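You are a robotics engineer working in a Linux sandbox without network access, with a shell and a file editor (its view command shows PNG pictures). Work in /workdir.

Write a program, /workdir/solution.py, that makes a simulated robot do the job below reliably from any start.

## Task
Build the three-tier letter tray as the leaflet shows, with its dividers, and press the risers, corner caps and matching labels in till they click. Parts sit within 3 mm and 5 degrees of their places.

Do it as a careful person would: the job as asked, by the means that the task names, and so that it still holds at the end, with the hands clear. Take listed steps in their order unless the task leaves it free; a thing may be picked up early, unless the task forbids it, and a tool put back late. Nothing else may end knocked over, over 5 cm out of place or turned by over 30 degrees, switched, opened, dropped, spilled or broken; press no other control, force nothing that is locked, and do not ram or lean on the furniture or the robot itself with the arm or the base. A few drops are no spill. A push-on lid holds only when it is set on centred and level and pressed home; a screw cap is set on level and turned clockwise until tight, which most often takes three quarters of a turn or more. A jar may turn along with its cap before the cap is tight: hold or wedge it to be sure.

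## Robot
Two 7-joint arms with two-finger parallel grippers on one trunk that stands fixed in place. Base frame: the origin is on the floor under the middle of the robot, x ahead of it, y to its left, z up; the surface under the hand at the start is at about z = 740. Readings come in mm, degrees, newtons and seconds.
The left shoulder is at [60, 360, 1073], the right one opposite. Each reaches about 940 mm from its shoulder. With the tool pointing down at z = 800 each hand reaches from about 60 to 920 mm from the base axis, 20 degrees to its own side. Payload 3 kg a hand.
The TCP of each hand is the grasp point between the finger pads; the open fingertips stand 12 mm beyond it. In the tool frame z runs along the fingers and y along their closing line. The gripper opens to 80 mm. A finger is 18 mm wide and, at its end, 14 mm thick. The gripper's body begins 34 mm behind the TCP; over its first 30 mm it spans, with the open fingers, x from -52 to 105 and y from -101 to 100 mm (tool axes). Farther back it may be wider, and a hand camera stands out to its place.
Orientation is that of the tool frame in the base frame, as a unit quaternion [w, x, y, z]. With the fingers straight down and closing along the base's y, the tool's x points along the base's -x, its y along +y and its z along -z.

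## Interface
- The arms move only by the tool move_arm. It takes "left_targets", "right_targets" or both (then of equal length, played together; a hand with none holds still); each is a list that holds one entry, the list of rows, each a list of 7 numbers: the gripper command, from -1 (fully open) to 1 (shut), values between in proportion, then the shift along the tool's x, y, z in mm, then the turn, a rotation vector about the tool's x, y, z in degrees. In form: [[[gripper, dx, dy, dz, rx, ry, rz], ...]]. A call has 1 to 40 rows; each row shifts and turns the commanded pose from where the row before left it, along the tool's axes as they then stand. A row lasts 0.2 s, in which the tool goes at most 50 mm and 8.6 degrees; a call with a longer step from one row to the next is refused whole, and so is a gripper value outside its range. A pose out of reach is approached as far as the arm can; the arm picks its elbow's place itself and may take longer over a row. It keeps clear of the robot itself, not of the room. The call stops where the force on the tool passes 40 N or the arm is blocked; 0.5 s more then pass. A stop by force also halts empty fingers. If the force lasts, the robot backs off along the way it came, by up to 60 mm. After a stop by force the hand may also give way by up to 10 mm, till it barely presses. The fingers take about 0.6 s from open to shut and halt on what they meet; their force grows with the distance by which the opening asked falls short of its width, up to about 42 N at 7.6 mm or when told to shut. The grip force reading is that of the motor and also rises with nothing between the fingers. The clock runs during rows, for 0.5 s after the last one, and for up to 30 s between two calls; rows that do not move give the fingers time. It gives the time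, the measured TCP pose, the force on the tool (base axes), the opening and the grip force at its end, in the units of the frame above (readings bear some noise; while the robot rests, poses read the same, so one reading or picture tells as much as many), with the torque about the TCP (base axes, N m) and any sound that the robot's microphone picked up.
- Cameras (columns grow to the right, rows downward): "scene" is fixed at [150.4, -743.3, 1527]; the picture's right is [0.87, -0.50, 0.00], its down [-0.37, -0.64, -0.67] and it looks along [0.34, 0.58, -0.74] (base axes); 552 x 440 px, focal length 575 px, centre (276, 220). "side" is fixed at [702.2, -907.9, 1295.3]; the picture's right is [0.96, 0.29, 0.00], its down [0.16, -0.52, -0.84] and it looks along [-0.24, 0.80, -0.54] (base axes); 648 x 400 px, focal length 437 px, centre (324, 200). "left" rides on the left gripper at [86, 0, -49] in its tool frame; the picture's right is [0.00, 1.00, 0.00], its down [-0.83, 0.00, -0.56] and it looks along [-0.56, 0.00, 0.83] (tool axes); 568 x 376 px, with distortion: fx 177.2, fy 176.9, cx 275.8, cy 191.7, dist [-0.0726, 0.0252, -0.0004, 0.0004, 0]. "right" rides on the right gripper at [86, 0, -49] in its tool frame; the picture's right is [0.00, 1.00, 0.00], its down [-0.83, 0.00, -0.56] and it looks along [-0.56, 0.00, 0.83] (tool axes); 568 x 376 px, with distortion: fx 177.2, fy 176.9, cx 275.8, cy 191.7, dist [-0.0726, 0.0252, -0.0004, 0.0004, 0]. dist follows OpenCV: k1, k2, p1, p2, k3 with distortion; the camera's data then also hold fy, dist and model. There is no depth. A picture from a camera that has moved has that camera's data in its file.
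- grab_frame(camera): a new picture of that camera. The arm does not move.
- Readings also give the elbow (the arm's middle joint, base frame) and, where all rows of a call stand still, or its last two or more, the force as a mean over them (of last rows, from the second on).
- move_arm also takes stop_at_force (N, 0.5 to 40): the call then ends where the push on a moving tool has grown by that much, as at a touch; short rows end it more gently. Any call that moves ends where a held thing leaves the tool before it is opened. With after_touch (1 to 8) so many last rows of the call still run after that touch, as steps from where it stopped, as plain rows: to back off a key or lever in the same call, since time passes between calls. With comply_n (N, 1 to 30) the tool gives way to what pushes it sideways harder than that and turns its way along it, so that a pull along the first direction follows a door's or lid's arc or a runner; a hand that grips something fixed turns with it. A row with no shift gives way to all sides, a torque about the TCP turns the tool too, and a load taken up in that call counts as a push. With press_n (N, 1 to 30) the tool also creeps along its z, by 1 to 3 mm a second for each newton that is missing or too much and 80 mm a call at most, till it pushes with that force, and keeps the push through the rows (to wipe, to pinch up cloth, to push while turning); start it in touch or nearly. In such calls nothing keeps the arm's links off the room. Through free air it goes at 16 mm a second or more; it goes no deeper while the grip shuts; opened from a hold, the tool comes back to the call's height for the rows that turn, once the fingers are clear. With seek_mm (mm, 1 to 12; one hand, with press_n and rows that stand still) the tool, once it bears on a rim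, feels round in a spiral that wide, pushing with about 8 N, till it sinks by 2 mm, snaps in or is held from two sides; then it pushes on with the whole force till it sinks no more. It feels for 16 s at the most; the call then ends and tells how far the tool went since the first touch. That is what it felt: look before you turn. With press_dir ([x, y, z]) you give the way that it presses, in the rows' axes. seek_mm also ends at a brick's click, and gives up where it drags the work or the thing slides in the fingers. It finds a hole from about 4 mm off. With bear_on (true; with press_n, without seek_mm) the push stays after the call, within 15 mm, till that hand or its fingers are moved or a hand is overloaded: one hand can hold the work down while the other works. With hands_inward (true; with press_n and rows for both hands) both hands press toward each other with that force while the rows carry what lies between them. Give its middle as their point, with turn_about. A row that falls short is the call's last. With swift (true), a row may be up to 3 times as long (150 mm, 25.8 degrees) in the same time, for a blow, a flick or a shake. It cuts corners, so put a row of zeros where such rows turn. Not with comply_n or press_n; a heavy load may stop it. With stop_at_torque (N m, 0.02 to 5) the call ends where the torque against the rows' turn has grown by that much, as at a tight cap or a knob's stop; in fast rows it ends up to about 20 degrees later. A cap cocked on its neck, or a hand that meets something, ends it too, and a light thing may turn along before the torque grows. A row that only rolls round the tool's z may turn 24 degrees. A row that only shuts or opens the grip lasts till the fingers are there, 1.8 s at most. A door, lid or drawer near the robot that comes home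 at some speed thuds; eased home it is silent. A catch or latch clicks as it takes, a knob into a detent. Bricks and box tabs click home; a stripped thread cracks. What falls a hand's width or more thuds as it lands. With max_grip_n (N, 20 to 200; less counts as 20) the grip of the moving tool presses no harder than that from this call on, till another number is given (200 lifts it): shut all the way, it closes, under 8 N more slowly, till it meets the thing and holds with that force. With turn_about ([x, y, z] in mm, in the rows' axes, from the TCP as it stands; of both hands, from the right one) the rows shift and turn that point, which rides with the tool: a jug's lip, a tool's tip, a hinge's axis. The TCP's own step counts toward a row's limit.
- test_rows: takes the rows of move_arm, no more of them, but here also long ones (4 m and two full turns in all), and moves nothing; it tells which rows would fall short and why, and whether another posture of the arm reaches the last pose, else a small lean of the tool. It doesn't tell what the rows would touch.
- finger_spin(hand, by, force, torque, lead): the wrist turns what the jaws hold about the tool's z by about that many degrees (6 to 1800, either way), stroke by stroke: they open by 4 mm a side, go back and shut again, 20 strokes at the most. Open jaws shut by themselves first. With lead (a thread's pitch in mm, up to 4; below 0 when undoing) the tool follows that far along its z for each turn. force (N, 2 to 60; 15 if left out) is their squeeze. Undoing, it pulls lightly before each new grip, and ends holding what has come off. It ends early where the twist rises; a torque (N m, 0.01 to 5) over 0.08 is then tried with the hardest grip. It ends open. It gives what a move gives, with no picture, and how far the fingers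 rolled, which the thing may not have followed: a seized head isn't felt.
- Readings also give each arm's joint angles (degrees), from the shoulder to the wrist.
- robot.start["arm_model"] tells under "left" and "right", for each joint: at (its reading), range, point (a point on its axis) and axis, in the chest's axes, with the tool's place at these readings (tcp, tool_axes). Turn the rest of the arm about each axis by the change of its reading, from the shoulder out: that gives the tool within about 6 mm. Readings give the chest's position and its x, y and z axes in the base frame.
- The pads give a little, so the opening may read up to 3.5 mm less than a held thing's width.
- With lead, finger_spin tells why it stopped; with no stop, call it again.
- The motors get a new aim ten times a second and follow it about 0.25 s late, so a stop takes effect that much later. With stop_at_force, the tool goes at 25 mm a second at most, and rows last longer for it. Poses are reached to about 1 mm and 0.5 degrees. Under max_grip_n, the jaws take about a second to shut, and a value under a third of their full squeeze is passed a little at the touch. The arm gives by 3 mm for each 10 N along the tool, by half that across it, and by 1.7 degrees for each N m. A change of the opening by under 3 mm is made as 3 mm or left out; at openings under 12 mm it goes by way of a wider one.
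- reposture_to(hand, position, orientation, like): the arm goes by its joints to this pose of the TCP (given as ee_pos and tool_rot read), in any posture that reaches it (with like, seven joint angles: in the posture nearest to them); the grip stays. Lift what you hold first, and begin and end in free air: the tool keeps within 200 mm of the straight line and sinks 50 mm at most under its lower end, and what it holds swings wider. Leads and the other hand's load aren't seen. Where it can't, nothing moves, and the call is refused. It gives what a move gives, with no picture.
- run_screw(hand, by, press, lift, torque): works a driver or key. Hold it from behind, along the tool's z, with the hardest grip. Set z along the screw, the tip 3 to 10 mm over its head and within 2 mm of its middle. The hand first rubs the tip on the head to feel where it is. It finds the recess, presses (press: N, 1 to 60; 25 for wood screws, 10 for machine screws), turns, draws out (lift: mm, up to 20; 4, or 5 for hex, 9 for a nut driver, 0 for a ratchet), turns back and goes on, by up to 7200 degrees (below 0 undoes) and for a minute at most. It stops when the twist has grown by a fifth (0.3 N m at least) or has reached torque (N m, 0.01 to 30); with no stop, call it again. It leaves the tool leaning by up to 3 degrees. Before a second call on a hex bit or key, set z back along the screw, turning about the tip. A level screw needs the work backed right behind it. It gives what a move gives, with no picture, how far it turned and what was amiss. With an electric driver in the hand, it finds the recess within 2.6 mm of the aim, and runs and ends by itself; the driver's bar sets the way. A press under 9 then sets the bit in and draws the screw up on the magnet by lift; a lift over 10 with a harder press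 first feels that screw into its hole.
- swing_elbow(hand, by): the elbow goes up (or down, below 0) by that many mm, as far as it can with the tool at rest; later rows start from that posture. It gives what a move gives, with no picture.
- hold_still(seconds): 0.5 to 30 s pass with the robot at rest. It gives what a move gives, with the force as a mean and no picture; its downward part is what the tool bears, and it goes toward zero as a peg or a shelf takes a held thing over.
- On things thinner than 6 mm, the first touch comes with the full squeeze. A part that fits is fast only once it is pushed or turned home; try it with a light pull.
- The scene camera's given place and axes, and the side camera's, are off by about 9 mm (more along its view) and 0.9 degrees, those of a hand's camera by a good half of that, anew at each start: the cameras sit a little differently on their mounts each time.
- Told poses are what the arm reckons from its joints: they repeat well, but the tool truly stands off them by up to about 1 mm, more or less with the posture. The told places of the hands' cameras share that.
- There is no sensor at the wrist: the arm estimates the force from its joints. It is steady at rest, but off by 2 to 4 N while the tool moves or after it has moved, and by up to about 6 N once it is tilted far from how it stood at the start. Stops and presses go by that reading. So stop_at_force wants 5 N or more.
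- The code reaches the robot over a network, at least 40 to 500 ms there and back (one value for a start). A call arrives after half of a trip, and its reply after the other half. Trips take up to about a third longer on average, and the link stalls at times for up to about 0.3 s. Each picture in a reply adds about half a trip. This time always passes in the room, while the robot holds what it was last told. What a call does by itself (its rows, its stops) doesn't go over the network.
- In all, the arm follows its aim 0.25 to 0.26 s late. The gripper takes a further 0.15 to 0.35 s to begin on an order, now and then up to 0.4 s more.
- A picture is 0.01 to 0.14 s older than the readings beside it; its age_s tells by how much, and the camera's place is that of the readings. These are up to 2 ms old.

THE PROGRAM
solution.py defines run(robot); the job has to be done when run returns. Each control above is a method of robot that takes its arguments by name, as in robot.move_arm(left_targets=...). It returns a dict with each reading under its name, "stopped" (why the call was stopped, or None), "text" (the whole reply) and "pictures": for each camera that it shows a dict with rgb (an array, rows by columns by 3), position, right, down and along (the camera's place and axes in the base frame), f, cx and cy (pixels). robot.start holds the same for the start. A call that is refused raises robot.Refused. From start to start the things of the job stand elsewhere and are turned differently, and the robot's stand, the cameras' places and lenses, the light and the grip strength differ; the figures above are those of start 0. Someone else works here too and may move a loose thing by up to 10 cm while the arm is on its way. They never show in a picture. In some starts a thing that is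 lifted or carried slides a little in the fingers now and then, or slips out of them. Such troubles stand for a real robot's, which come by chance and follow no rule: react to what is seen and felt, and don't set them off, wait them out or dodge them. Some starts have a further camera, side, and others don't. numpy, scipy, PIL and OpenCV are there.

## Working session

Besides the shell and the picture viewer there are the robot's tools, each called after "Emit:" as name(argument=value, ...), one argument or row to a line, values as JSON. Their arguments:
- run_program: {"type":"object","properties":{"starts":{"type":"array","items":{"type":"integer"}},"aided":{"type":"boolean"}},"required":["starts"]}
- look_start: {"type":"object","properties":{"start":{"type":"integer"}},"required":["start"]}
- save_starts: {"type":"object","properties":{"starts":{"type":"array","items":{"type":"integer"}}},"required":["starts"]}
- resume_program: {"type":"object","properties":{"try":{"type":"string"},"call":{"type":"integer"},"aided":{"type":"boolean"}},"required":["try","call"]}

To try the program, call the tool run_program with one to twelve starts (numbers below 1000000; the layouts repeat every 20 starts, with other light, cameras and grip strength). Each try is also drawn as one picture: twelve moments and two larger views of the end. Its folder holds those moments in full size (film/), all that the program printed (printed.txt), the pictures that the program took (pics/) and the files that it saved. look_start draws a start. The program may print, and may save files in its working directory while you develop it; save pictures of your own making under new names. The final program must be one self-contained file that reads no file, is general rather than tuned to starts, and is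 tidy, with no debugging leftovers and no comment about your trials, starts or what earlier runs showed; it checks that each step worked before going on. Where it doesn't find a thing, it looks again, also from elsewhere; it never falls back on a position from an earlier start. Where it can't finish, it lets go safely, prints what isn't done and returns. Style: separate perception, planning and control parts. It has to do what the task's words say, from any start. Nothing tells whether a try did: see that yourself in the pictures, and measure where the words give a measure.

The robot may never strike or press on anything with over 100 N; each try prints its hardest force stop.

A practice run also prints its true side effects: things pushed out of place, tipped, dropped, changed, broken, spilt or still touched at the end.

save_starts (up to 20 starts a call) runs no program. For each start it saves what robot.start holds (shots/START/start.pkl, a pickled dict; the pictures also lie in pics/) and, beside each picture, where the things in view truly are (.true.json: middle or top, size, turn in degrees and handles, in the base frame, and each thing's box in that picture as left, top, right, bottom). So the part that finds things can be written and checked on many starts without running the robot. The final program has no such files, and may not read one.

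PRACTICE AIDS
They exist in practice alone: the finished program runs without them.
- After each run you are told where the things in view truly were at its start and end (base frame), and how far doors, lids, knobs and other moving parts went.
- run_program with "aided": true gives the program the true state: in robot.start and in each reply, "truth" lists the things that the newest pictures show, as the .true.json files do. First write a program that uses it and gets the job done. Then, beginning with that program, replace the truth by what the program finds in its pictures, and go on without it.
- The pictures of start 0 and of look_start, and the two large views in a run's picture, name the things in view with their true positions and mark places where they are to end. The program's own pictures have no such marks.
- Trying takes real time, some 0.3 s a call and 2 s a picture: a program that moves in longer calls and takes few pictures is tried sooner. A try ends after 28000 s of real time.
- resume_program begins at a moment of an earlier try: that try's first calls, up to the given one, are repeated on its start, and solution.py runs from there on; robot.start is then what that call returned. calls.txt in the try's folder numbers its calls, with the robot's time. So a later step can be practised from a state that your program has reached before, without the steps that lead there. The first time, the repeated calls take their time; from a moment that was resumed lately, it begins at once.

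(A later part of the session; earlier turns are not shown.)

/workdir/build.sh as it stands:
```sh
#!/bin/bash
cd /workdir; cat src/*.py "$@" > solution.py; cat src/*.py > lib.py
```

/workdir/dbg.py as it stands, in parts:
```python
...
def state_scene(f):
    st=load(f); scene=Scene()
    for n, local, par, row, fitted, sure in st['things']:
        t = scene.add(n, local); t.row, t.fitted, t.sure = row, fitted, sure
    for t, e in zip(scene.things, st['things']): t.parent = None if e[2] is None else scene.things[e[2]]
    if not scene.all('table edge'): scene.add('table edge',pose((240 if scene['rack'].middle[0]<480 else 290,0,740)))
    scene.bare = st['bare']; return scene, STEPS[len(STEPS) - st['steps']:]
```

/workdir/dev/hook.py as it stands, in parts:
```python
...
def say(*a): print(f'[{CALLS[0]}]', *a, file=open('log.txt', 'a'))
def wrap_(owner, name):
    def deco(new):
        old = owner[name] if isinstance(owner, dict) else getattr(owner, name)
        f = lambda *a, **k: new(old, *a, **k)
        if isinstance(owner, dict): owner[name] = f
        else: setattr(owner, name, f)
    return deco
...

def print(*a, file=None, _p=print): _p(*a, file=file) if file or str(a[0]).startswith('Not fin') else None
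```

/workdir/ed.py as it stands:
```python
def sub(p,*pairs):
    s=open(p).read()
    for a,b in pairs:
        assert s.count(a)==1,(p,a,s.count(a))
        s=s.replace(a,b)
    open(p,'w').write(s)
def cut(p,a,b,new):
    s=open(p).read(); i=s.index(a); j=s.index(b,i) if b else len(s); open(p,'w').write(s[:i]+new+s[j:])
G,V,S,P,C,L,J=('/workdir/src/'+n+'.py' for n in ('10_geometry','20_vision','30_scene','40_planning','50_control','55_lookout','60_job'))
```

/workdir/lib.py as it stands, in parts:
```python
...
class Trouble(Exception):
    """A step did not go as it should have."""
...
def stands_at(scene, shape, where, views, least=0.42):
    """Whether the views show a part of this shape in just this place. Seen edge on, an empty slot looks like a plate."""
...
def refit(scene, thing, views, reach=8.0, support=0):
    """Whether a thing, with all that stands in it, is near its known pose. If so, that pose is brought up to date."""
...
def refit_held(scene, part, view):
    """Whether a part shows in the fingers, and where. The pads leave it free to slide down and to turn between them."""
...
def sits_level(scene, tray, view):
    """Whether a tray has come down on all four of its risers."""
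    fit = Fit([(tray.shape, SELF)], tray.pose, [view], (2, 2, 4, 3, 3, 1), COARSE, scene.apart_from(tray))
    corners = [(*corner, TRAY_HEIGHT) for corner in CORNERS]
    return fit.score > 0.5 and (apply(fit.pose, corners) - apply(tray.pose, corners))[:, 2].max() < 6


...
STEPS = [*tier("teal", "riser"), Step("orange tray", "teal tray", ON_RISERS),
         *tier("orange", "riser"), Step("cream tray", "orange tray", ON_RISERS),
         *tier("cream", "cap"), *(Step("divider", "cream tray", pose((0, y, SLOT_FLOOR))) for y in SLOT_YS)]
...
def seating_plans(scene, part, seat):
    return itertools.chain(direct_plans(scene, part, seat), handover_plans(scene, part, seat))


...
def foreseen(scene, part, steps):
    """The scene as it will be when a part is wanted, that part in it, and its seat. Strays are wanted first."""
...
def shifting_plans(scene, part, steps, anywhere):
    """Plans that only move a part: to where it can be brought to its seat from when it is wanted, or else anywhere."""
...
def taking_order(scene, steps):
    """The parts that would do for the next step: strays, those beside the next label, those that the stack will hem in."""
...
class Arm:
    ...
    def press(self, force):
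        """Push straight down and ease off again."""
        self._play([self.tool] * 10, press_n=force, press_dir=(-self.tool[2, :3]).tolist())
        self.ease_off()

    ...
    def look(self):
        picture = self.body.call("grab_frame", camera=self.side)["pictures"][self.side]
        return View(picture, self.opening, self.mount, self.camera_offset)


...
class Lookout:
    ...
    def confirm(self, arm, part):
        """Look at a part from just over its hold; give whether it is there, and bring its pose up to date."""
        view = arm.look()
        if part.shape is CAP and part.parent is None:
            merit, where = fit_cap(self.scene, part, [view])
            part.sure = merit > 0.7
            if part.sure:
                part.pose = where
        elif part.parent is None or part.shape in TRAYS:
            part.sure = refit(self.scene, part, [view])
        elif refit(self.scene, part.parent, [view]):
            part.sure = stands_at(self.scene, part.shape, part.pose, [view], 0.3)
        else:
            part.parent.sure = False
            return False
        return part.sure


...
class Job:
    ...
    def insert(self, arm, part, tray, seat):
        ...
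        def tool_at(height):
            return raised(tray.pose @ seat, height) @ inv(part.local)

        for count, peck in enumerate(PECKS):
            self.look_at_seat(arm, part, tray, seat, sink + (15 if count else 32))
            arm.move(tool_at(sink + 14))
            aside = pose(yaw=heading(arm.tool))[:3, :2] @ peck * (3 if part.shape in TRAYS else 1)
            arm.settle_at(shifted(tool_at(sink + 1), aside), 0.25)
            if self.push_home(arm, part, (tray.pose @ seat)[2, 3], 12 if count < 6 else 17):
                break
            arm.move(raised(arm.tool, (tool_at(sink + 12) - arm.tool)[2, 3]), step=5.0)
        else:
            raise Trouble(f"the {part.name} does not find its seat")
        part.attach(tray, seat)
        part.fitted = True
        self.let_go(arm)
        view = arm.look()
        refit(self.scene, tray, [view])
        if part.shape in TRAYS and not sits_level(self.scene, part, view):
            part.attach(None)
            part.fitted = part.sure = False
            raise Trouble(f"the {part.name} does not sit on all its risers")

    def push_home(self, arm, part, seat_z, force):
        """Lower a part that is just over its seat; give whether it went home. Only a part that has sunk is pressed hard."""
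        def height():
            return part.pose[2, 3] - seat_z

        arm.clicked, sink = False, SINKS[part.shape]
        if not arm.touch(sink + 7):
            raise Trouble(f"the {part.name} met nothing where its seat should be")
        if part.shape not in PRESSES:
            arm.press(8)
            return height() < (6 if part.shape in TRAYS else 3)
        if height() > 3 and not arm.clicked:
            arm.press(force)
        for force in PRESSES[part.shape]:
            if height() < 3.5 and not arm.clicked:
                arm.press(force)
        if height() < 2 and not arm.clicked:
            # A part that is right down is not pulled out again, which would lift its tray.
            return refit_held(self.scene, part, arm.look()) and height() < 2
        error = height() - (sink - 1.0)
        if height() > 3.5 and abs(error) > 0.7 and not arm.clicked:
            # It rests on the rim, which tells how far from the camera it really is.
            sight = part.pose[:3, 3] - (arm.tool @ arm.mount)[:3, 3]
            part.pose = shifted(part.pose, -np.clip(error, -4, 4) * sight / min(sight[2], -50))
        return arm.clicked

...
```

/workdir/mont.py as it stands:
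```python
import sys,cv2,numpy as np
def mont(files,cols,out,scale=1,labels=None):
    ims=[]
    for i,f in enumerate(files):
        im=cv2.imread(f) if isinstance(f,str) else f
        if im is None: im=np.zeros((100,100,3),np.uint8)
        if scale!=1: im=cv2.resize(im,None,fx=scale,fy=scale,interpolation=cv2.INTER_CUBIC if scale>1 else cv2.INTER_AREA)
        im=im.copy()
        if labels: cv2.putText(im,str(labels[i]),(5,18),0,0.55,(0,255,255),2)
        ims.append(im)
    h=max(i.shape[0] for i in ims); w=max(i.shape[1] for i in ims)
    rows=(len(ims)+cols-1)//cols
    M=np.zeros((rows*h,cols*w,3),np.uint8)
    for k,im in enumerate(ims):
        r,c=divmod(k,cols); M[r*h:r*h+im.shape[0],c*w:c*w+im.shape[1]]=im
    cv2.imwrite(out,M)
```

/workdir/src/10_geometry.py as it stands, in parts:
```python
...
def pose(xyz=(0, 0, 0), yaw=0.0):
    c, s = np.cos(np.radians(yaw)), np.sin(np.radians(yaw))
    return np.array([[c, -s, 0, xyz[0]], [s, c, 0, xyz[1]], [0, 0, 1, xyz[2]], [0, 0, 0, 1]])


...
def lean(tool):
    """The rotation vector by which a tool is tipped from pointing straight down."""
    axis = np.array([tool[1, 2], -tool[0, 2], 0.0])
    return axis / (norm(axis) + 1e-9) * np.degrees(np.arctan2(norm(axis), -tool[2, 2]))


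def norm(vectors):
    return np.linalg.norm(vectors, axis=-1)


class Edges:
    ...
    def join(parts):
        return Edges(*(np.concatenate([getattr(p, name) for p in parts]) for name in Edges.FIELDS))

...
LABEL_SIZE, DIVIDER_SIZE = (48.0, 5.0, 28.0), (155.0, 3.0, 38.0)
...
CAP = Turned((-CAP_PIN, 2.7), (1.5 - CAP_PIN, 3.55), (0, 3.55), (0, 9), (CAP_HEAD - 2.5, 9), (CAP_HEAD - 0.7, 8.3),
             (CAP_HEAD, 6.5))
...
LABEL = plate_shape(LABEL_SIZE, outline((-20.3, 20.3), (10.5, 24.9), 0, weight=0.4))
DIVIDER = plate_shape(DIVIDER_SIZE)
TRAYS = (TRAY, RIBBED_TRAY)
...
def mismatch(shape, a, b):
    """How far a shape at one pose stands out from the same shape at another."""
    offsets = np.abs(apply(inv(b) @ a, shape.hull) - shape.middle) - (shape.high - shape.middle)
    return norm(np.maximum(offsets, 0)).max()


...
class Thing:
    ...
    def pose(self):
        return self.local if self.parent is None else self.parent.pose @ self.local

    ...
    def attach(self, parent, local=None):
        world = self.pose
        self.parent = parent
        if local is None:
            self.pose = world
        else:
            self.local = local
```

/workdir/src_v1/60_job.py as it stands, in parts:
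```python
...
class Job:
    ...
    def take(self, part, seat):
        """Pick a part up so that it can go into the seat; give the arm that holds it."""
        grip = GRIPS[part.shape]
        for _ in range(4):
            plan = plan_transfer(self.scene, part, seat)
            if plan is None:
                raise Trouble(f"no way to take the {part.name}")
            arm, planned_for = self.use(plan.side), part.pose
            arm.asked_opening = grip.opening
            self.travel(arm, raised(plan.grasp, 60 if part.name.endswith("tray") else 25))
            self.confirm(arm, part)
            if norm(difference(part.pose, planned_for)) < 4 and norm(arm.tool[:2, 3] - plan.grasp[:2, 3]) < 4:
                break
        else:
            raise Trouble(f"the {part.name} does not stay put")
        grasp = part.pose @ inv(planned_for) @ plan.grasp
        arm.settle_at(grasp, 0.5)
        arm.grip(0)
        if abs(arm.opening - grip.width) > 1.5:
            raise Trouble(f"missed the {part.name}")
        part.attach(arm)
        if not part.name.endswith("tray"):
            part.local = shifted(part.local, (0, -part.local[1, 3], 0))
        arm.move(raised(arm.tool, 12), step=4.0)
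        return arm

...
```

```bash
cd /workdir && cat > e2.py <<'E'
from ed import *
sub(S,('[:, 2].max() < 6','[:, 2].max() < 4'))
sub(J,('''            view = arm.look()
            if not refit_held(self.scene, part, view):
                raise Trouble(f"the {part.name} is awry in the fingers")
            if refit(''','''            view, before = arm.look(), part.local
            by_ends = part.shape is LABEL and arm.hold.width > LABEL_SIZE[2]      # then it tips without showing how far
            if not refit_held(self.scene, part, view) or by_ends and mismatch(LABEL, before, part.local) > 1.3:
                raise Trouble(f"the {part.name} is awry in the fingers")
            if refit('''),
('''self.push_home(arm, part, (tray.pose @ seat)[2, 3], 12''','''self.push_home(arm, part, tray.pose @ seat, 12'''),
('''        if part.shape in TRAYS and not sits_level(self.scene, part, view):
            part.attach(None)
            part.fitted = part.sure = False
            raise Trouble(f"the {part.name} does not sit on all its risers")
''','''        if not (sits_level(self.scene, part, view) if part.shape in TRAYS
                else arm.clicked or stands_at(self.scene, part.shape, part.pose, [view], 0.33)):
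            part.attach(None)
            part.fitted = part.sure = False
            raise Trouble(f"the {part.name} does not sit in its place")
'''),
('def push_home(self, arm, part, seat_z, force):','def push_home(self, arm, part, seat, force):'),
('return part.pose[2, 3] - seat_z','return (part.pose - seat)[2, 3]'),
('''            arm.press(8)
            return height() < (6 if part.shape in TRAYS else 3)
''','''            for _ in range(4):
                before = height()
                arm.press(8)
                if height() < 3 or height() > before - 1.5:
                    break
            return height() < 6
'''),
('''arm.look()) and height() < 2
''','''arm.look()) and norm((part.pose - seat)[:3, 3]) < 3
'''))
sub('/workdir/dev/hook.py',('''def print(*a''','''@wrap_(G, 'stands_at')
def _(old, *a): r = old(*a); say('  stands_at', a[2][:3, 3].round(), r) if len(a) > 4 and (a[4] == 0.33 or r and len(a[3]) > 1) else 0; return r

def print(*a'''))
E
python3 e2.py && ./build.sh && cat > t57.py <<'E'
# dry run of the order of picks from the first state of each start
from dbg import *
import glob,sys,time
from multiprocessing import Pool
def go(d):
    sc,_=state_scene(sorted(glob.glob(d+'/state*'))[0]); steps=list(STEPS); out=[]; t=time.time()
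    for p in list(sc.things):
        if p.shape in (LABEL,CAP,DIVIDER) and not any(seating_plans(*foreseen(sc,p,steps))):
            pl=next(iter(shifting_plans(sc,p,steps,False)),None); out.append(f'SHIFT {p.name} {pl and round(pl.hold.width)}')
            if pl: p.attach(None,pl.goal)
    while steps:
        s=steps[0]; seat=sc[s.tray].pose@s.seat
        for p in taking_order(sc,steps):
            pl=next(iter(seating_plans(sc,p,seat)),None)
            if pl: break
        if p.shape is LABEL or not pl or pl.cost>8: out.append(f"{s.name[:8]} {pl and (round(pl.hold.width),round(norm(lean(p.pose@pl.hold.tool))),round(pl.cost))}")
        p.attach(sc[s.tray],s.seat); p.fitted=True; steps.pop(0)
    return d[5:]+' '+'; '.join(out)+f' {time.time()-t:.0f}s'
with Pool(2) as P:
    for l in P.imap(go,sorted(glob.glob('runs/024_*')+[d for d in glob.glob('runs/02[23]_*') if int(d.split('start')[1])%20 in (0,1,4,6,7,9,12,15)])): print(l)
E
OMP_NUM_THREADS=1 python3 t57.py
```

```text
022_start0 teal lab (4, 0, 0); orange l (4, 0, 0); cream la (4, 0, 1) 14s
022_start4 teal lab (4, 0, 1); orange l (4, 0, 0); cream la (4, 24, 12) 14s
022_start6 SHIFT cap 17; teal lab (4, 0, 1); orange l (4, 0, 0); cap (17, 12, 12); cream la (4, 0, 0) 12s
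023_start0 teal lab (4, 0, 0); orange l (4, 0, 0); cream la (4, 0, 2) 14s
023_start12 teal lab (4, 0, 1); orange l (4, 0, 0); cream la (4, 0, 4) 12s
023_start4 teal lab (4, 0, 1); orange l (4, 0, 0); cream la (4, 24, 12) 14s
023_start7 teal lab (4, 0, 0); orange l (4, 0, 1); cream la (4, 0, 0) 12s
024_start102 SHIFT cap 17; teal lab (4, 0, 1); orange l (4, 0, 0); cream la (4, 0, 1) 14s
024_start103 teal lab (4, 0, 0); orange l (4, 0, 0); cream la (4, 12, 7); cap (17, 12, 8) 12s
024_start105 teal lab (4, 0, 1); orange l (4, 0, 0); cream la (47, 0, 18) 11s
024_start108 SHIFT cap 17; SHIFT cap 17; teal lab (4, 0, 1); orange l (4, 0, 0); cream la (4, 0, 2) 22s
024_start110 SHIFT cap 18; teal lab (4, 0, 1); orange l (4, 0, 0); cap (17, 24, 13); cream la (4, 0, 0) 14s
024_start111 teal lab (4, 0, 1); orange l (4, 0, 0); cream la (4, 0, 0) 11s
024_start113 teal lab (4, 0, 1); orange l (4, 0, 0); cream la (4, 0, 2) 8s
024_start114 SHIFT cap 17; teal lab (4, 0, 0); orange l (4, 0, 1); cream la (4, 12, 5) 13s
024_start116 teal lab (4, 0, 1); orange l (4, 0, 0); cream la (4, 0, 1) 12s
024_start117 teal lab (4, 0, 2); orange l (4, 0, 2); cream la (4, 0, 1) 11s
024_start118 teal lab (4, 0, 1); orange l (4, 0, 0); cream la (4, 0, 3) 8s
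024_start119 SHIFT cap 17; teal lab (47, 0, 12); orange l (4, 0, 2); cap (17, 24, 13); cream la (4, 0, 1) 14s
```

```bash
cd /workdir && sed -i 's/^DROP = .*/DROP = dict(riser=0.12, label=0.3, cap=0.2, divider=0.3, tray=0.3)/' dev/drops.py && ./build.sh dev/hook.py dev/drops.py && python3 -c "import solution"
```

```text
(no output)
```

Emit:
run_program(
  starts=[200,201,204,205,206,207,209,212,215,219],
  aided=true,
)

```text
start 200: the program ran to its end; ended at 4036 s after 2043 calls; force stops 0; side effects: none; picture: runs/025_start200/film.png
truly, at the start (base frame, mm): teal letter tray middle [540.0, -30.0, 756.0], turned -90.0 degrees; orange letter tray middle [617.0, 400.0, 755.0], turned 33.0 degrees; cream letter tray middle [451.0, -414.0, 755.0], turned -173.0 degrees; tray divider middle [578.0, 177.0, 765.0], turned 0.0 degrees; tray divider middle [578.0, -237.0, 765.0], turned 0.0 degrees; aluminium riser middle [375.0, 123.0, 777.0], turned -90.0 degrees; aluminium riser middle [375.0, -183.0, 777.0], turned -90.0 degrees; aluminium riser middle [425.0, 123.0, 777.0], turned -90.0 degrees; aluminium riser middle [425.0, -183.0, 777.0], turned -90.0 degrees; teal label tab middle [372.0, 177.0, 760.0], turned 0.0 degrees; aluminium riser middle [475.0, 123.0, 777.0], turned -90.0 degrees; aluminium riser middle [475.0, -183.0, 777.0], turned -90.0 degrees; aluminium riser middle [525.0, 123.0, 777.0], turned -90.0 degrees; aluminium riser middle [525.0, -183.0, 777.0], turned -90.0 degrees; orange label tab middle [372.0, -237.0, 760.0], turned 0.0 degrees; corner cap middle [575.0, 123.0, 756.0], turned -90.0 degrees
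truly, at the end (base frame, mm): teal letter tray middle [565.0, -24.0, 756.0], turned -89.0 degrees; orange letter tray middle [565.0, -24.0, 829.0], turned -89.0 degrees; cream letter tray middle [566.0, -24.0, 901.0], turned -89.0 degrees; tray divider middle [541.0, -25.0, 909.0], turned -89.0 degrees; tray divider middle [611.0, -24.0, 909.0], turned -89.0 degrees; aluminium riser middle [667.0, 65.0, 795.0], turned -105.0 degrees; aluminium riser middle [667.0, 65.0, 867.0], turned 50.0 degrees; aluminium riser middle [473.0, -114.0, 867.0], turned -179.0 degrees; aluminium riser middle [473.0, -113.0, 795.0], turned -179.0 degrees; aluminium riser middle [471.0, 63.0, 795.0], turned -104.0 degrees; aluminium riser middle [613.0, -140.0, 751.0], turned -150.0 degrees; aluminium riser middle [669.0, -111.0, 867.0], turned -150.0 degrees; aluminium riser middle [669.0, -111.0, 795.0], turned 106.0 degrees; orange label tab middle [455.0, -26.0, 834.0], turned 91.0 degrees; corner cap middle [474.0, -113.0, 918.0], turned 176.0 degrees; corner cap middle [668.0, 65.0, 918.0], turned -79.0 degrees

start 201: the program ran to its end; ended at 1256 s after 580 calls; force stops 0; side effects: none; picture: runs/025_start201/film.png
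truly, at the start (base frame, mm): teal letter tray middle [490.0, 20.0, 756.0], turned -90.0 degrees; orange letter tray middle [466.0, 447.0, 755.0], turned -110.0 degrees; cream letter tray middle [506.0, -344.0, 755.0], turned -84.0 degrees; tray divider middle [528.0, 227.0, 765.0], turned 0.0 degrees; tray divider middle [528.0, -187.0, 765.0], turned 0.0 degrees; aluminium riser middle [325.0, 173.0, 777.0], turned -90.0 degrees; aluminium riser middle [325.0, -133.0, 777.0], turned -90.0 degrees; aluminium riser middle [375.0, 173.0, 777.0], turned -90.0 degrees; aluminium riser middle [375.0, -133.0, 777.0], turned -90.0 degrees; teal label tab middle [322.0, 227.0, 760.0], turned 0.0 degrees; aluminium riser middle [425.0, 173.0, 777.0], turned -90.0 degrees; aluminium riser middle [425.0, -133.0, 777.0], turned -90.0 degrees; aluminium riser middle [475.0, 173.0, 777.0], turned -90.0 degrees; aluminium riser middle [475.0, -133.0, 777.0], turned -90.0 degrees; orange label tab middle [322.0, -187.0, 760.0], turned 0.0 degrees; corner cap middle [445.0, 278.0, 749.0], turned 25.0 degrees
truly, at the end (base frame, mm): teal letter tray middle [489.0, 21.0, 756.0], turned -90.0 degrees; orange letter tray middle [489.0, 22.0, 829.0], turned -90.0 degrees; cream letter tray middle [532.0, -127.0, 836.0], turned -98.0 degrees; tray divider middle [528.0, 227.0, 765.0], turned 0.0 degrees; tray divider middle [527.0, -189.0, 765.0], turned 0.0 degrees; aluminium riser middle [593.0, 109.0, 795.0], turned -106.0 degrees; aluminium riser middle [593.0, 110.0, 867.0], turned 60.0 degrees; aluminium riser middle [397.0, 110.0, 795.0], turned -61.0 degrees; aluminium riser middle [592.0, -66.0, 867.0], turned -91.0 degrees; teal label tab middle [379.0, 22.0, 762.0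], turned -90.0 degrees; aluminium riser middle [397.0, 110.0, 867.0], turned 165.0 degrees; aluminium riser middle [396.0, -66.0, 795.0], turned -121.0 degrees; aluminium riser middle [396.0, -66.0, 867.0], turned -31.0 degrees; aluminium riser middle [592.0, -67.0, 795.0], turned 43.0 degrees; orange label tab middle [379.0, 22.0, 834.0], turned -90.0 degrees; corner cap middle [445.0, 278.0, 749.0], turned 25.0 degrees
Not finished, because the cream tray is not to be found. Left to fit: cream tray, cap, cap, cream label, cap, cap, divider, divider

start 204: the program ran to its end; ended at 695 s after 321 calls; force stops 0; side effects: none; picture: runs/025_start204/film.png
truly, at the start (base frame, mm): teal letter tray middle [490.0, 70.0, 756.0], turned -90.0 degrees; orange letter tray middle [493.0, 456.0, 755.0], turned -92.0 degrees; cream letter tray middle [458.0, -336.0, 755.0], turned -7.0 degrees; tray divider middle [534.0, 260.0, 765.0], turned 1.0 degrees; tray divider middle [528.0, -137.0, 765.0], turned 0.0 degrees; aluminium riser middle [332.0, 202.0, 777.0], turned -89.0 degrees; aluminium riser middle [325.0, -83.0, 777.0], turned -90.0 degrees; aluminium riser middle [382.0, 203.0, 777.0], turned -89.0 degrees; aluminium riser middle [375.0, -83.0, 777.0], turned -90.0 degrees; teal label tab middle [328.0, 256.0, 760.0], turned 1.0 degrees; aluminium riser middle [432.0, 204.0, 777.0], turned -89.0 degrees; aluminium riser middle [425.0, -83.0, 777.0], turned -90.0 degrees; aluminium riser middle [482.0, 205.0, 777.0], turned -89.0 degrees; aluminium riser middle [475.0, -83.0, 777.0], turned -90.0 degrees; orange label tab middle [322.0, -137.0, 760.0], turned 0.0 degrees; corner cap middle [524.0, 324.0, 749.0], turned -96.0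 degrees
truly, at the end (base frame, mm): teal letter tray middle [488.0, 70.0, 756.0], turned -90.0 degrees; orange letter tray middle [496.0, 309.0, 783.0], turned -89.0 degrees; cream letter tray middle [458.0, -336.0, 755.0], turned -7.0 degrees; tray divider middle [534.0, 257.0, 765.0], turned 1.0 degrees; tray divider middle [528.0, -137.0, 765.0], turned 0.0 degrees; aluminium riser middle [592.0, 158.0, 795.0], turned -105.0 degrees; aluminium riser middle [325.0, -83.0, 777.0], turned -90.0 degrees; aluminium riser middle [591.0, -18.0, 795.0], turned -90.0 degrees; aluminium riser middle [375.0, -83.0, 777.0], turned -90.0 degrees; teal label tab middle [378.0, 71.0, 762.0], turned -90.0 degrees; aluminium riser middle [396.0, 159.0, 795.0], turned -75.0 degrees; aluminium riser middle [425.0, -83.0, 777.0], turned -90.0 degrees; aluminium riser middle [395.0, -17.0, 795.0], turned 0.0 degrees; aluminium riser middle [475.0, -83.0, 777.0], turned -90.0 degrees; orange label tab middle [322.0, -137.0, 760.0], turned 0.0 degrees; corner cap middle [558.0, 293.0, 749.0], turned -121.0 degrees
Not finished, because the orange tray could not be fitted. Left to fit: orange tray, riser, riser, orange label, riser, riser, cream tray, cap, cap, cream label, cap, cap, divider, divider

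start 205: the program ran to its end; ended at 876 s after 491 calls; force stops 0; side effects: none; picture: runs/025_start205/film.png
truly, at the start (base frame, mm): teal letter tray middle [490.0, 20.0, 756.0], turned -90.0 degrees; orange letter tray middle [478.0, 436.0, 755.0], turned 33.0 degrees; cream letter tray middle [410.0, -366.0, 755.0], turned -74.0 degrees; tray divider middle [534.0, 208.0, 765.0], turned -2.0 degrees; tray divider middle [528.0, -187.0, 765.0], turned 0.0 degrees; aluminium riser middle [330.0, 161.0, 777.0], turned -92.0 degrees; aluminium riser middle [325.0, -133.0, 777.0], turned -90.0 degrees; aluminium riser middle [380.0, 159.0, 777.0], turned -92.0 degrees; aluminium riser middle [375.0, -133.0, 777.0], turned -90.0 degrees; teal label tab middle [328.0, 215.0, 760.0], turned -2.0 degrees; aluminium riser middle [429.0, 158.0, 777.0], turned -92.0 degrees; aluminium riser middle [425.0, -133.0, 777.0], turned -90.0 degrees; aluminium riser middle [479.0, 156.0, 777.0], turned -92.0 degrees; aluminium riser middle [475.0, -133.0, 777.0], turned -90.0 degrees; orange label tab middle [322.0, -187.0, 760.0], turned 0.0 degrees; corner cap middle [440.0, 257.0, 749.0], turned -40.0 degrees
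truly, at the end (base frame, mm): teal letter tray middle [487.0, 25.0, 756.0], turned -93.0 degrees; orange letter tray middle [487.0, 25.0, 829.0], turned -93.0 degrees; cream letter tray middle [415.0, -125.0, 837.0], turned -83.0 degrees; tray divider middle [534.0, 208.0, 765.0], turned -2.0 degrees; tray divider middle [527.0, -188.0, 765.0], turned 0.0 degrees; aluminium riser middle [594.0, 108.0, 795.0], turned -106.0 degrees; aluminium riser middle [594.0, 108.0, 867.0], turned 55.0 degrees; aluminium riser middle [586.0, -68.0, 795.0], turned -93.0 degrees; aluminium riser middle [586.0, -67.0, 867.0], turned -94.0 degrees; teal label tab middle [376.0, 30.0, 762.0], turned -93.0 degrees; aluminium riser middle [398.0, 117.0, 795.0], turned -107.0 degrees; aluminium riser middle [398.0, 118.0, 867.0], turned -91.0 degrees; aluminium riser middle [390.0, -59.0, 795.0], turned -123.0 degrees; aluminium riser middle [390.0, -58.0, 867.0], turned -93.0 degrees; orange label tab middle [376.0, 30.0, 834.0], turned 87.0 degrees; corner cap middle [440.0, 257.0, 749.0], turned -40.0 degrees
Not finished, because the cream tray is not to be found. Left to fit: cream tray, cap, cap, cream label, cap, cap, divider, divider

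start 206: the program ran to its end; ended at 1877 s after 909 calls; force stops 0; side effects: none; picture: runs/025_start206/film.png
truly, at the start (base frame, mm): teal letter tray middle [490.0, 20.0, 756.0], turned -87.0 degrees; orange letter tray middle [504.0, 480.0, 755.0], turned 130.0 degrees; cream letter tray middle [439.0, -376.0, 755.0], turned 74.0 degrees; tray divider middle [527.0, 230.0, 765.0], turned 1.0 degrees; tray divider middle [528.0, -187.0, 765.0], turned 0.0 degrees; aluminium riser middle [325.0, 174.0, 777.0], turned -89.0 degrees; aluminium riser middle [325.0, -133.0, 777.0], turned -90.0 degrees; aluminium riser middle [375.0, 174.0, 777.0], turned -89.0 degrees; aluminium riser middle [375.0, -133.0, 777.0], turned -90.0 degrees; teal label tab middle [321.0, 228.0, 760.0], turned 1.0 degrees; aluminium riser middle [425.0, 175.0, 777.0], turned -89.0 degrees; aluminium riser middle [425.0, -133.0, 777.0], turned -90.0 degrees; aluminium riser middle [475.0, 176.0, 777.0], turned -89.0 degrees; aluminium riser middle [475.0, -133.0, 777.0], turned -90.0 degrees; orange label tab middle [322.0, -187.0, 760.0], turned 0.0 degrees; corner cap middle [454.0, 285.0, 749.0], turned 38.0 degrees
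truly, at the end (base frame, mm): teal letter tray middle [489.0, 22.0, 756.0], turned -87.0 degrees; orange letter tray middle [490.0, 22.0, 829.0], turned -88.0 degrees; cream letter tray middle [489.0, 21.0, 901.0], turned -87.0 degrees; tray divider middle [465.0, 20.0, 909.0], turned -87.0 degrees; tray divider middle [535.0, 23.0, 909.0], turned 93.0 degrees; aluminium riser middle [588.0, 114.0, 795.0], turned -102.0 degrees; aluminium riser middle [589.0, 114.0, 867.0], turned 63.0 degrees; aluminium riser middle [392.0, 105.0, 795.0], turned -58.0 degrees; aluminium riser middle [597.0, -62.0, 867.0], turned -88.0 degrees; teal label tab middle [379.0, 17.0, 762.0], turned -87.0 degrees; aluminium riser middle [393.0, 105.0, 867.0], turned -163.0 degrees; aluminium riser middle [400.0, -70.0, 795.0], turned -92.0 degrees; aluminium riser middle [401.0, -70.0, 867.0], turned 167.0 degrees; aluminium riser middle [596.0, -62.0, 795.0], turned 86.0 degrees; orange label tab middle [379.0, 17.0, 834.0], turned -88.0 degrees; corner cap middle [401.0, -71.0, 918.0], turned -94.0 degrees

start 207: the program ran to its end; ended at 2584 s after 1364 calls; force stops 0; side effects: none; picture: runs/025_start207/film.png
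truly, at the start (base frame, mm): teal letter tray middle [485.0, -39.0, 756.0], turned -91.0 degrees; orange letter tray middle [587.0, 362.0, 755.0], turned 69.0 degrees; cream letter tray middle [487.0, -444.0, 755.0], turned 92.0 degrees; tray divider middle [528.0, 177.0, 765.0], turned 0.0 degrees; tray divider middle [528.0, -237.0, 765.0], turned 0.0 degrees; aluminium riser middle [325.0, 123.0, 777.0], turned -90.0 degrees; aluminium riser middle [325.0, -183.0, 777.0], turned -90.0 degrees; aluminium riser middle [375.0, 123.0, 777.0], turned -90.0 degrees; aluminium riser middle [375.0, -183.0, 777.0], turned -90.0 degrees; teal label tab middle [322.0, 177.0, 760.0], turned 0.0 degrees; aluminium riser middle [425.0, 123.0, 777.0], turned -90.0 degrees; aluminium riser middle [425.0, -183.0, 777.0], turned -90.0 degrees; aluminium riser middle [475.0, 123.0, 777.0], turned -90.0 degrees; aluminium riser middle [475.0, -183.0, 777.0], turned -90.0 degrees; orange label tab middle [322.0, -237.0, 760.0], turned 0.0 degrees; corner cap middle [525.0, 123.0, 756.0], turned -90.0 degrees
truly, at the end (base frame, mm): teal letter tray middle [484.0, -42.0, 756.0], turned -90.0 degrees; orange letter tray middle [485.0, -43.0, 829.0], turned -90.0 degrees; cream letter tray middle [485.0, -43.0, 901.0], turned -90.0 degrees; tray divider middle [461.0, -43.0, 909.0], turned -90.0 degrees; tray divider middle [530.0, -43.0, 909.0], turned 90.0 degrees; aluminium riser middle [587.0, 46.0, 795.0], turned -60.0 degrees; aluminium riser middle [587.0, 46.0, 867.0], turned 90.0 degrees; aluminium riser middle [391.0, 45.0, 795.0], turned -123.0 degrees; aluminium riser middle [588.0, -130.0, 795.0], turned -75.0 degrees; teal label tab middle [374.0, -43.0, 762.0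], turned -90.0 degrees; aluminium riser middle [393.0, -131.0, 867.0], turned -90.0 degrees; aluminium riser middle [589.0, -130.0, 867.0], turned -14.0 degrees; aluminium riser middle [391.0, 45.0, 867.0], turned -59.0 degrees; aluminium riser middle [392.0, -131.0, 795.0], turned 13.0 degrees; orange label tab middle [375.0, -43.0, 834.0], turned 90.0 degrees; corner cap middle [392.0, 44.0, 918.0], turned -89.0 degrees

start 209: the program ran to its end; ended at 1346 s after 752 calls; force stops 0; side effects: none; picture: runs/025_start209/film.png
truly, at the start (base frame, mm): teal letter tray middle [490.0, -30.0, 756.0], turned -90.0 degrees; orange letter tray middle [457.0, 380.0, 755.0], turned 120.0 degrees; cream letter tray middle [470.0, -436.0, 755.0], turned -2.0 degrees; tray divider middle [529.0, 162.0, 765.0], turned -2.0 degrees; tray divider middle [528.0, -237.0, 765.0], turned 0.0 degrees; aluminium riser middle [324.0, 115.0, 777.0], turned -92.0 degrees; aluminium riser middle [325.0, -183.0, 777.0], turned -90.0 degrees; aluminium riser middle [374.0, 113.0, 777.0], turned -92.0 degrees; aluminium riser middle [375.0, -183.0, 777.0], turned -90.0 degrees; teal label tab middle [323.0, 169.0, 760.0], turned -2.0 degrees; aluminium riser middle [424.0, 112.0, 777.0], turned -92.0 degrees; aluminium riser middle [425.0, -183.0, 777.0], turned -90.0 degrees; aluminium riser middle [474.0, 110.0, 777.0], turned -92.0 degrees; aluminium riser middle [475.0, -183.0, 777.0], turned -90.0 degrees; orange label tab middle [322.0, -237.0, 760.0], turned 0.0 degrees; corner cap middle [524.0, 109.0, 756.0], turned -92.0 degrees
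truly, at the end (base frame, mm): teal letter tray middle [488.0, -29.0, 756.0], turned -90.0 degrees; orange letter tray middle [489.0, -29.0, 829.0], turned -90.0 degrees; cream letter tray middle [489.0, -29.0, 901.0], turned -90.0 degrees; tray divider middle [535.0, -29.0, 909.0], turned -91.0 degrees; tray divider middle [465.0, -30.0, 909.0], turned 90.0 degrees; aluminium riser middle [592.0, 59.0, 795.0], turned 28.0 degrees; aluminium riser middle [593.0, 58.0, 867.0], turned -76.0 degrees; aluminium riser middle [591.0, -117.0, 795.0], turned 150.0 degrees; aluminium riser middle [592.0, -118.0, 867.0], turned -91.0 degrees; teal label tab middle [378.0, -28.0, 762.0], turned -91.0 degrees; aluminium riser middle [397.0, 60.0, 792.0], turned -55.0 degrees; aluminium riser middle [397.0, 60.0, 867.0], turned -135.0 degrees; aluminium riser middle [395.0, -116.0, 795.0], turned -165.0 degrees; aluminium riser middle [396.0, -116.0, 867.0], turned 180.0 degrees; orange label tab middle [379.0, -28.0, 834.0], turned 90.0 degrees; corner cap middle [397.0, 59.0, 918.0], turned 179.0 degrees

start 212: the program ran to its end; ended at 4072 s after 2154 calls; force stops 0; side effects: none; picture: runs/025_start212/film.png
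truly, at the start (base frame, mm): teal letter tray middle [461.0, 18.0, 756.0], turned -94.0 degrees; orange letter tray middle [531.0, 455.0, 755.0], turned -140.0 degrees; cream letter tray middle [431.0, -371.0, 755.0], turned -15.0 degrees; tray divider middle [532.0, 222.0, 765.0], turned -1.0 degrees; tray divider middle [528.0, -187.0, 765.0], turned 0.0 degrees; aluminium riser middle [328.0, 172.0, 777.0], turned -91.0 degrees; aluminium riser middle [325.0, -133.0, 777.0], turned -90.0 degrees; aluminium riser middle [378.0, 171.0, 777.0], turned -91.0 degrees; aluminium riser middle [375.0, -133.0, 777.0], turned -90.0 degrees; teal label tab middle [326.0, 226.0, 760.0], turned -1.0 degrees; aluminium riser middle [428.0, 170.0, 777.0], turned -91.0 degrees; aluminium riser middle [425.0, -133.0, 777.0], turned -90.0 degrees; aluminium riser middle [478.0, 169.0, 777.0], turned -91.0 degrees; aluminium riser middle [475.0, -133.0, 777.0], turned -90.0 degrees; orange label tab middle [322.0, -187.0, 760.0], turned 0.0 degrees; corner cap middle [484.0, 257.0, 749.0], turned 141.0 degrees
truly, at the end (base frame, mm): teal letter tray middle [498.0, 17.0, 756.0], turned -98.0 degrees; orange letter tray middle [498.0, 17.0, 829.0], turned -98.0 degrees; cream letter tray middle [499.0, 17.0, 901.0], turned -98.0 degrees; tray divider middle [531.0, 221.0, 765.0], turned -1.0 degrees; tray divider middle [474.0, 21.0, 909.0], turned 83.0 degrees; aluminium riser middle [611.0, 91.0, 795.0], turned -112.0 degrees; aluminium riser middle [394.0, -58.0, 795.0], turned -128.0 degrees; aluminium riser middle [588.0, -84.0, 795.0], turned -126.0 degrees; aluminium riser middle [589.0, -84.0, 867.0], turned 38.0 degrees; teal label tab middle [388.0, 32.0, 762.0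], turned -98.0 degrees; aluminium riser middle [417.0, 116.0, 795.0], turned -112.0 degrees; aluminium riser middle [395.0, -58.0, 867.0], turned -67.0 degrees; aluminium riser middle [612.0, 91.0, 867.0], turned -22.0 degrees; aluminium riser middle [418.0, 116.0, 867.0], turned -112.0 degrees; orange label tab middle [389.0, 32.0, 834.0], turned 82.0 degrees; corner cap middle [613.0, 91.0, 918.0], turned -151.0 degrees

start 215: the program ran to its end; ended at 2811 s after 1333 calls; force stops 0; side effects: none; picture: runs/025_start215/film.png
truly, at the start (base frame, mm): teal letter tray middle [490.0, 20.0, 756.0], turned -90.0 degrees; orange letter tray middle [399.0, 455.0, 755.0], turned 50.0 degrees; cream letter tray middle [441.0, -380.0, 755.0], turned -86.0 degrees; tray divider middle [528.0, 227.0, 765.0], turned 0.0 degrees; tray divider middle [529.0, -169.0, 765.0], turned 1.0 degrees; aluminium riser middle [325.0, 173.0, 777.0], turned -90.0 degrees; aluminium riser middle [326.0, -118.0, 777.0], turned -89.0 degrees; aluminium riser middle [375.0, 173.0, 777.0], turned -90.0 degrees; aluminium riser middle [376.0, -117.0, 777.0], turned -89.0 degrees; teal label tab middle [322.0, 227.0, 760.0], turned 0.0 degrees; aluminium riser middle [425.0, 173.0, 777.0], turned -90.0 degrees; aluminium riser middle [426.0, -117.0, 777.0], turned -89.0 degrees; aluminium riser middle [475.0, 173.0, 777.0], turned -90.0 degrees; aluminium riser middle [476.0, -116.0, 777.0], turned -89.0 degrees; orange label tab middle [324.0, -172.0, 760.0], turned 1.0 degrees; corner cap middle [522.0, 145.0, 749.0], turned -136.0 degrees
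truly, at the end (base frame, mm): teal letter tray middle [491.0, 23.0, 756.0], turned -94.0 degrees; orange letter tray middle [491.0, 23.0, 829.0], turned -94.0 degrees; cream letter tray middle [491.0, 23.0, 901.0], turned -94.0 degrees; tray divider middle [520.0, 136.0, 751.0], turned -15.0 degrees; tray divider middle [466.0, 24.0, 909.0], turned 86.0 degrees; aluminium riser middle [600.0, 104.0, 795.0], turned -109.0 degrees; aluminium riser middle [600.0, 104.0, 867.0], turned -79.0 degrees; aluminium riser middle [404.0, 117.0, 795.0], turned -95.0 degrees; aluminium riser middle [589.0, -71.0, 867.0], turned -94.0 degrees; teal label tab middle [381.0, 30.0, 762.0], turned -94.0 degrees; aluminium riser middle [404.0, 117.0, 867.0], turned -19.0 degrees; aluminium riser middle [393.0, -59.0, 795.0], turned -109.0 degrees; aluminium riser middle [393.0, -59.0, 867.0], turned 177.0 degrees; aluminium riser middle [588.0, -72.0, 795.0], turned 26.0 degrees; orange label tab middle [381.0, 30.0, 834.0], turned 86.0 degrees; corner cap middle [599.0, 104.0, 918.0], turned -50.0 degrees

start 219: the program ran to its end; ended at 1039 s after 577 calls; force stops 0; side effects: riser is still touched; picture: runs/025_start219/film.png
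truly, at the start (base frame, mm): teal letter tray middle [525.0, 53.0, 756.0], turned 87.0 degrees; orange letter tray middle [524.0, 485.0, 755.0], turned 38.0 degrees; cream letter tray middle [462.0, -315.0, 755.0], turned 106.0 degrees; tray divider middle [528.0, 277.0, 765.0], turned 0.0 degrees; tray divider middle [528.0, -137.0, 765.0], turned 0.0 degrees; aluminium riser middle [325.0, 223.0, 777.0], turned -90.0 degrees; aluminium riser middle [325.0, -83.0, 777.0], turned -90.0 degrees; aluminium riser middle [375.0, 223.0, 777.0], turned -90.0 degrees; aluminium riser middle [375.0, -83.0, 777.0], turned -90.0 degrees; teal label tab middle [322.0, 277.0, 760.0], turned 0.0 degrees; aluminium riser middle [425.0, 223.0, 777.0], turned -90.0 degrees; aluminium riser middle [425.0, -83.0, 777.0], turned -90.0 degrees; aluminium riser middle [475.0, 223.0, 777.0], turned -90.0 degrees; aluminium riser middle [475.0, -83.0, 777.0], turned -90.0 degrees; orange label tab middle [322.0, -137.0, 760.0], turned 0.0 degrees; corner cap middle [493.0, 192.0, 749.0], turned -86.0 degrees
truly, at the end (base frame, mm): teal letter tray middle [523.0, 54.0, 756.0], turned 87.0 degrees; orange letter tray middle [522.0, 54.0, 829.0], turned 87.0 degrees; cream letter tray middle [462.0, -315.0, 755.0], turned 106.0 degrees; tray divider middle [528.0, 277.0, 765.0], turned 0.0 degrees; tray divider middle [528.0, -137.0, 765.0], turned 0.0 degrees; aluminium riser middle [415.0, -29.0, 795.0], turned -108.0 degrees; aluminium riser middle [355.0, 404.0, 818.0], turned 170.0 degrees; aluminium riser middle [375.0, 223.0, 777.0], turned -90.0 degrees; aluminium riser middle [375.0, -83.0, 777.0], turned -90.0 degrees; teal label tab middle [633.0, 48.0, 762.0], turned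 87.0 degrees; aluminium riser middle [425.0, 223.0, 777.0], turned -88.0 degrees; aluminium riser middle [424.0, 147.0, 795.0], turned -47.0 degrees; aluminium riser middle [620.0, 137.0, 795.0], turned 87.0 degrees; aluminium riser middle [611.0, -39.0, 795.0], turned -95.0 degrees; orange label tab middle [322.0, -137.0, 760.0], turned 0.0 degrees; corner cap middle [441.0, 351.0, 749.0], turned 94.0 degrees
Not finished, because the cream tray could not be fitted. Left to fit: cream tray, cap, cap, cream label, cap, cap, divider, divider
```

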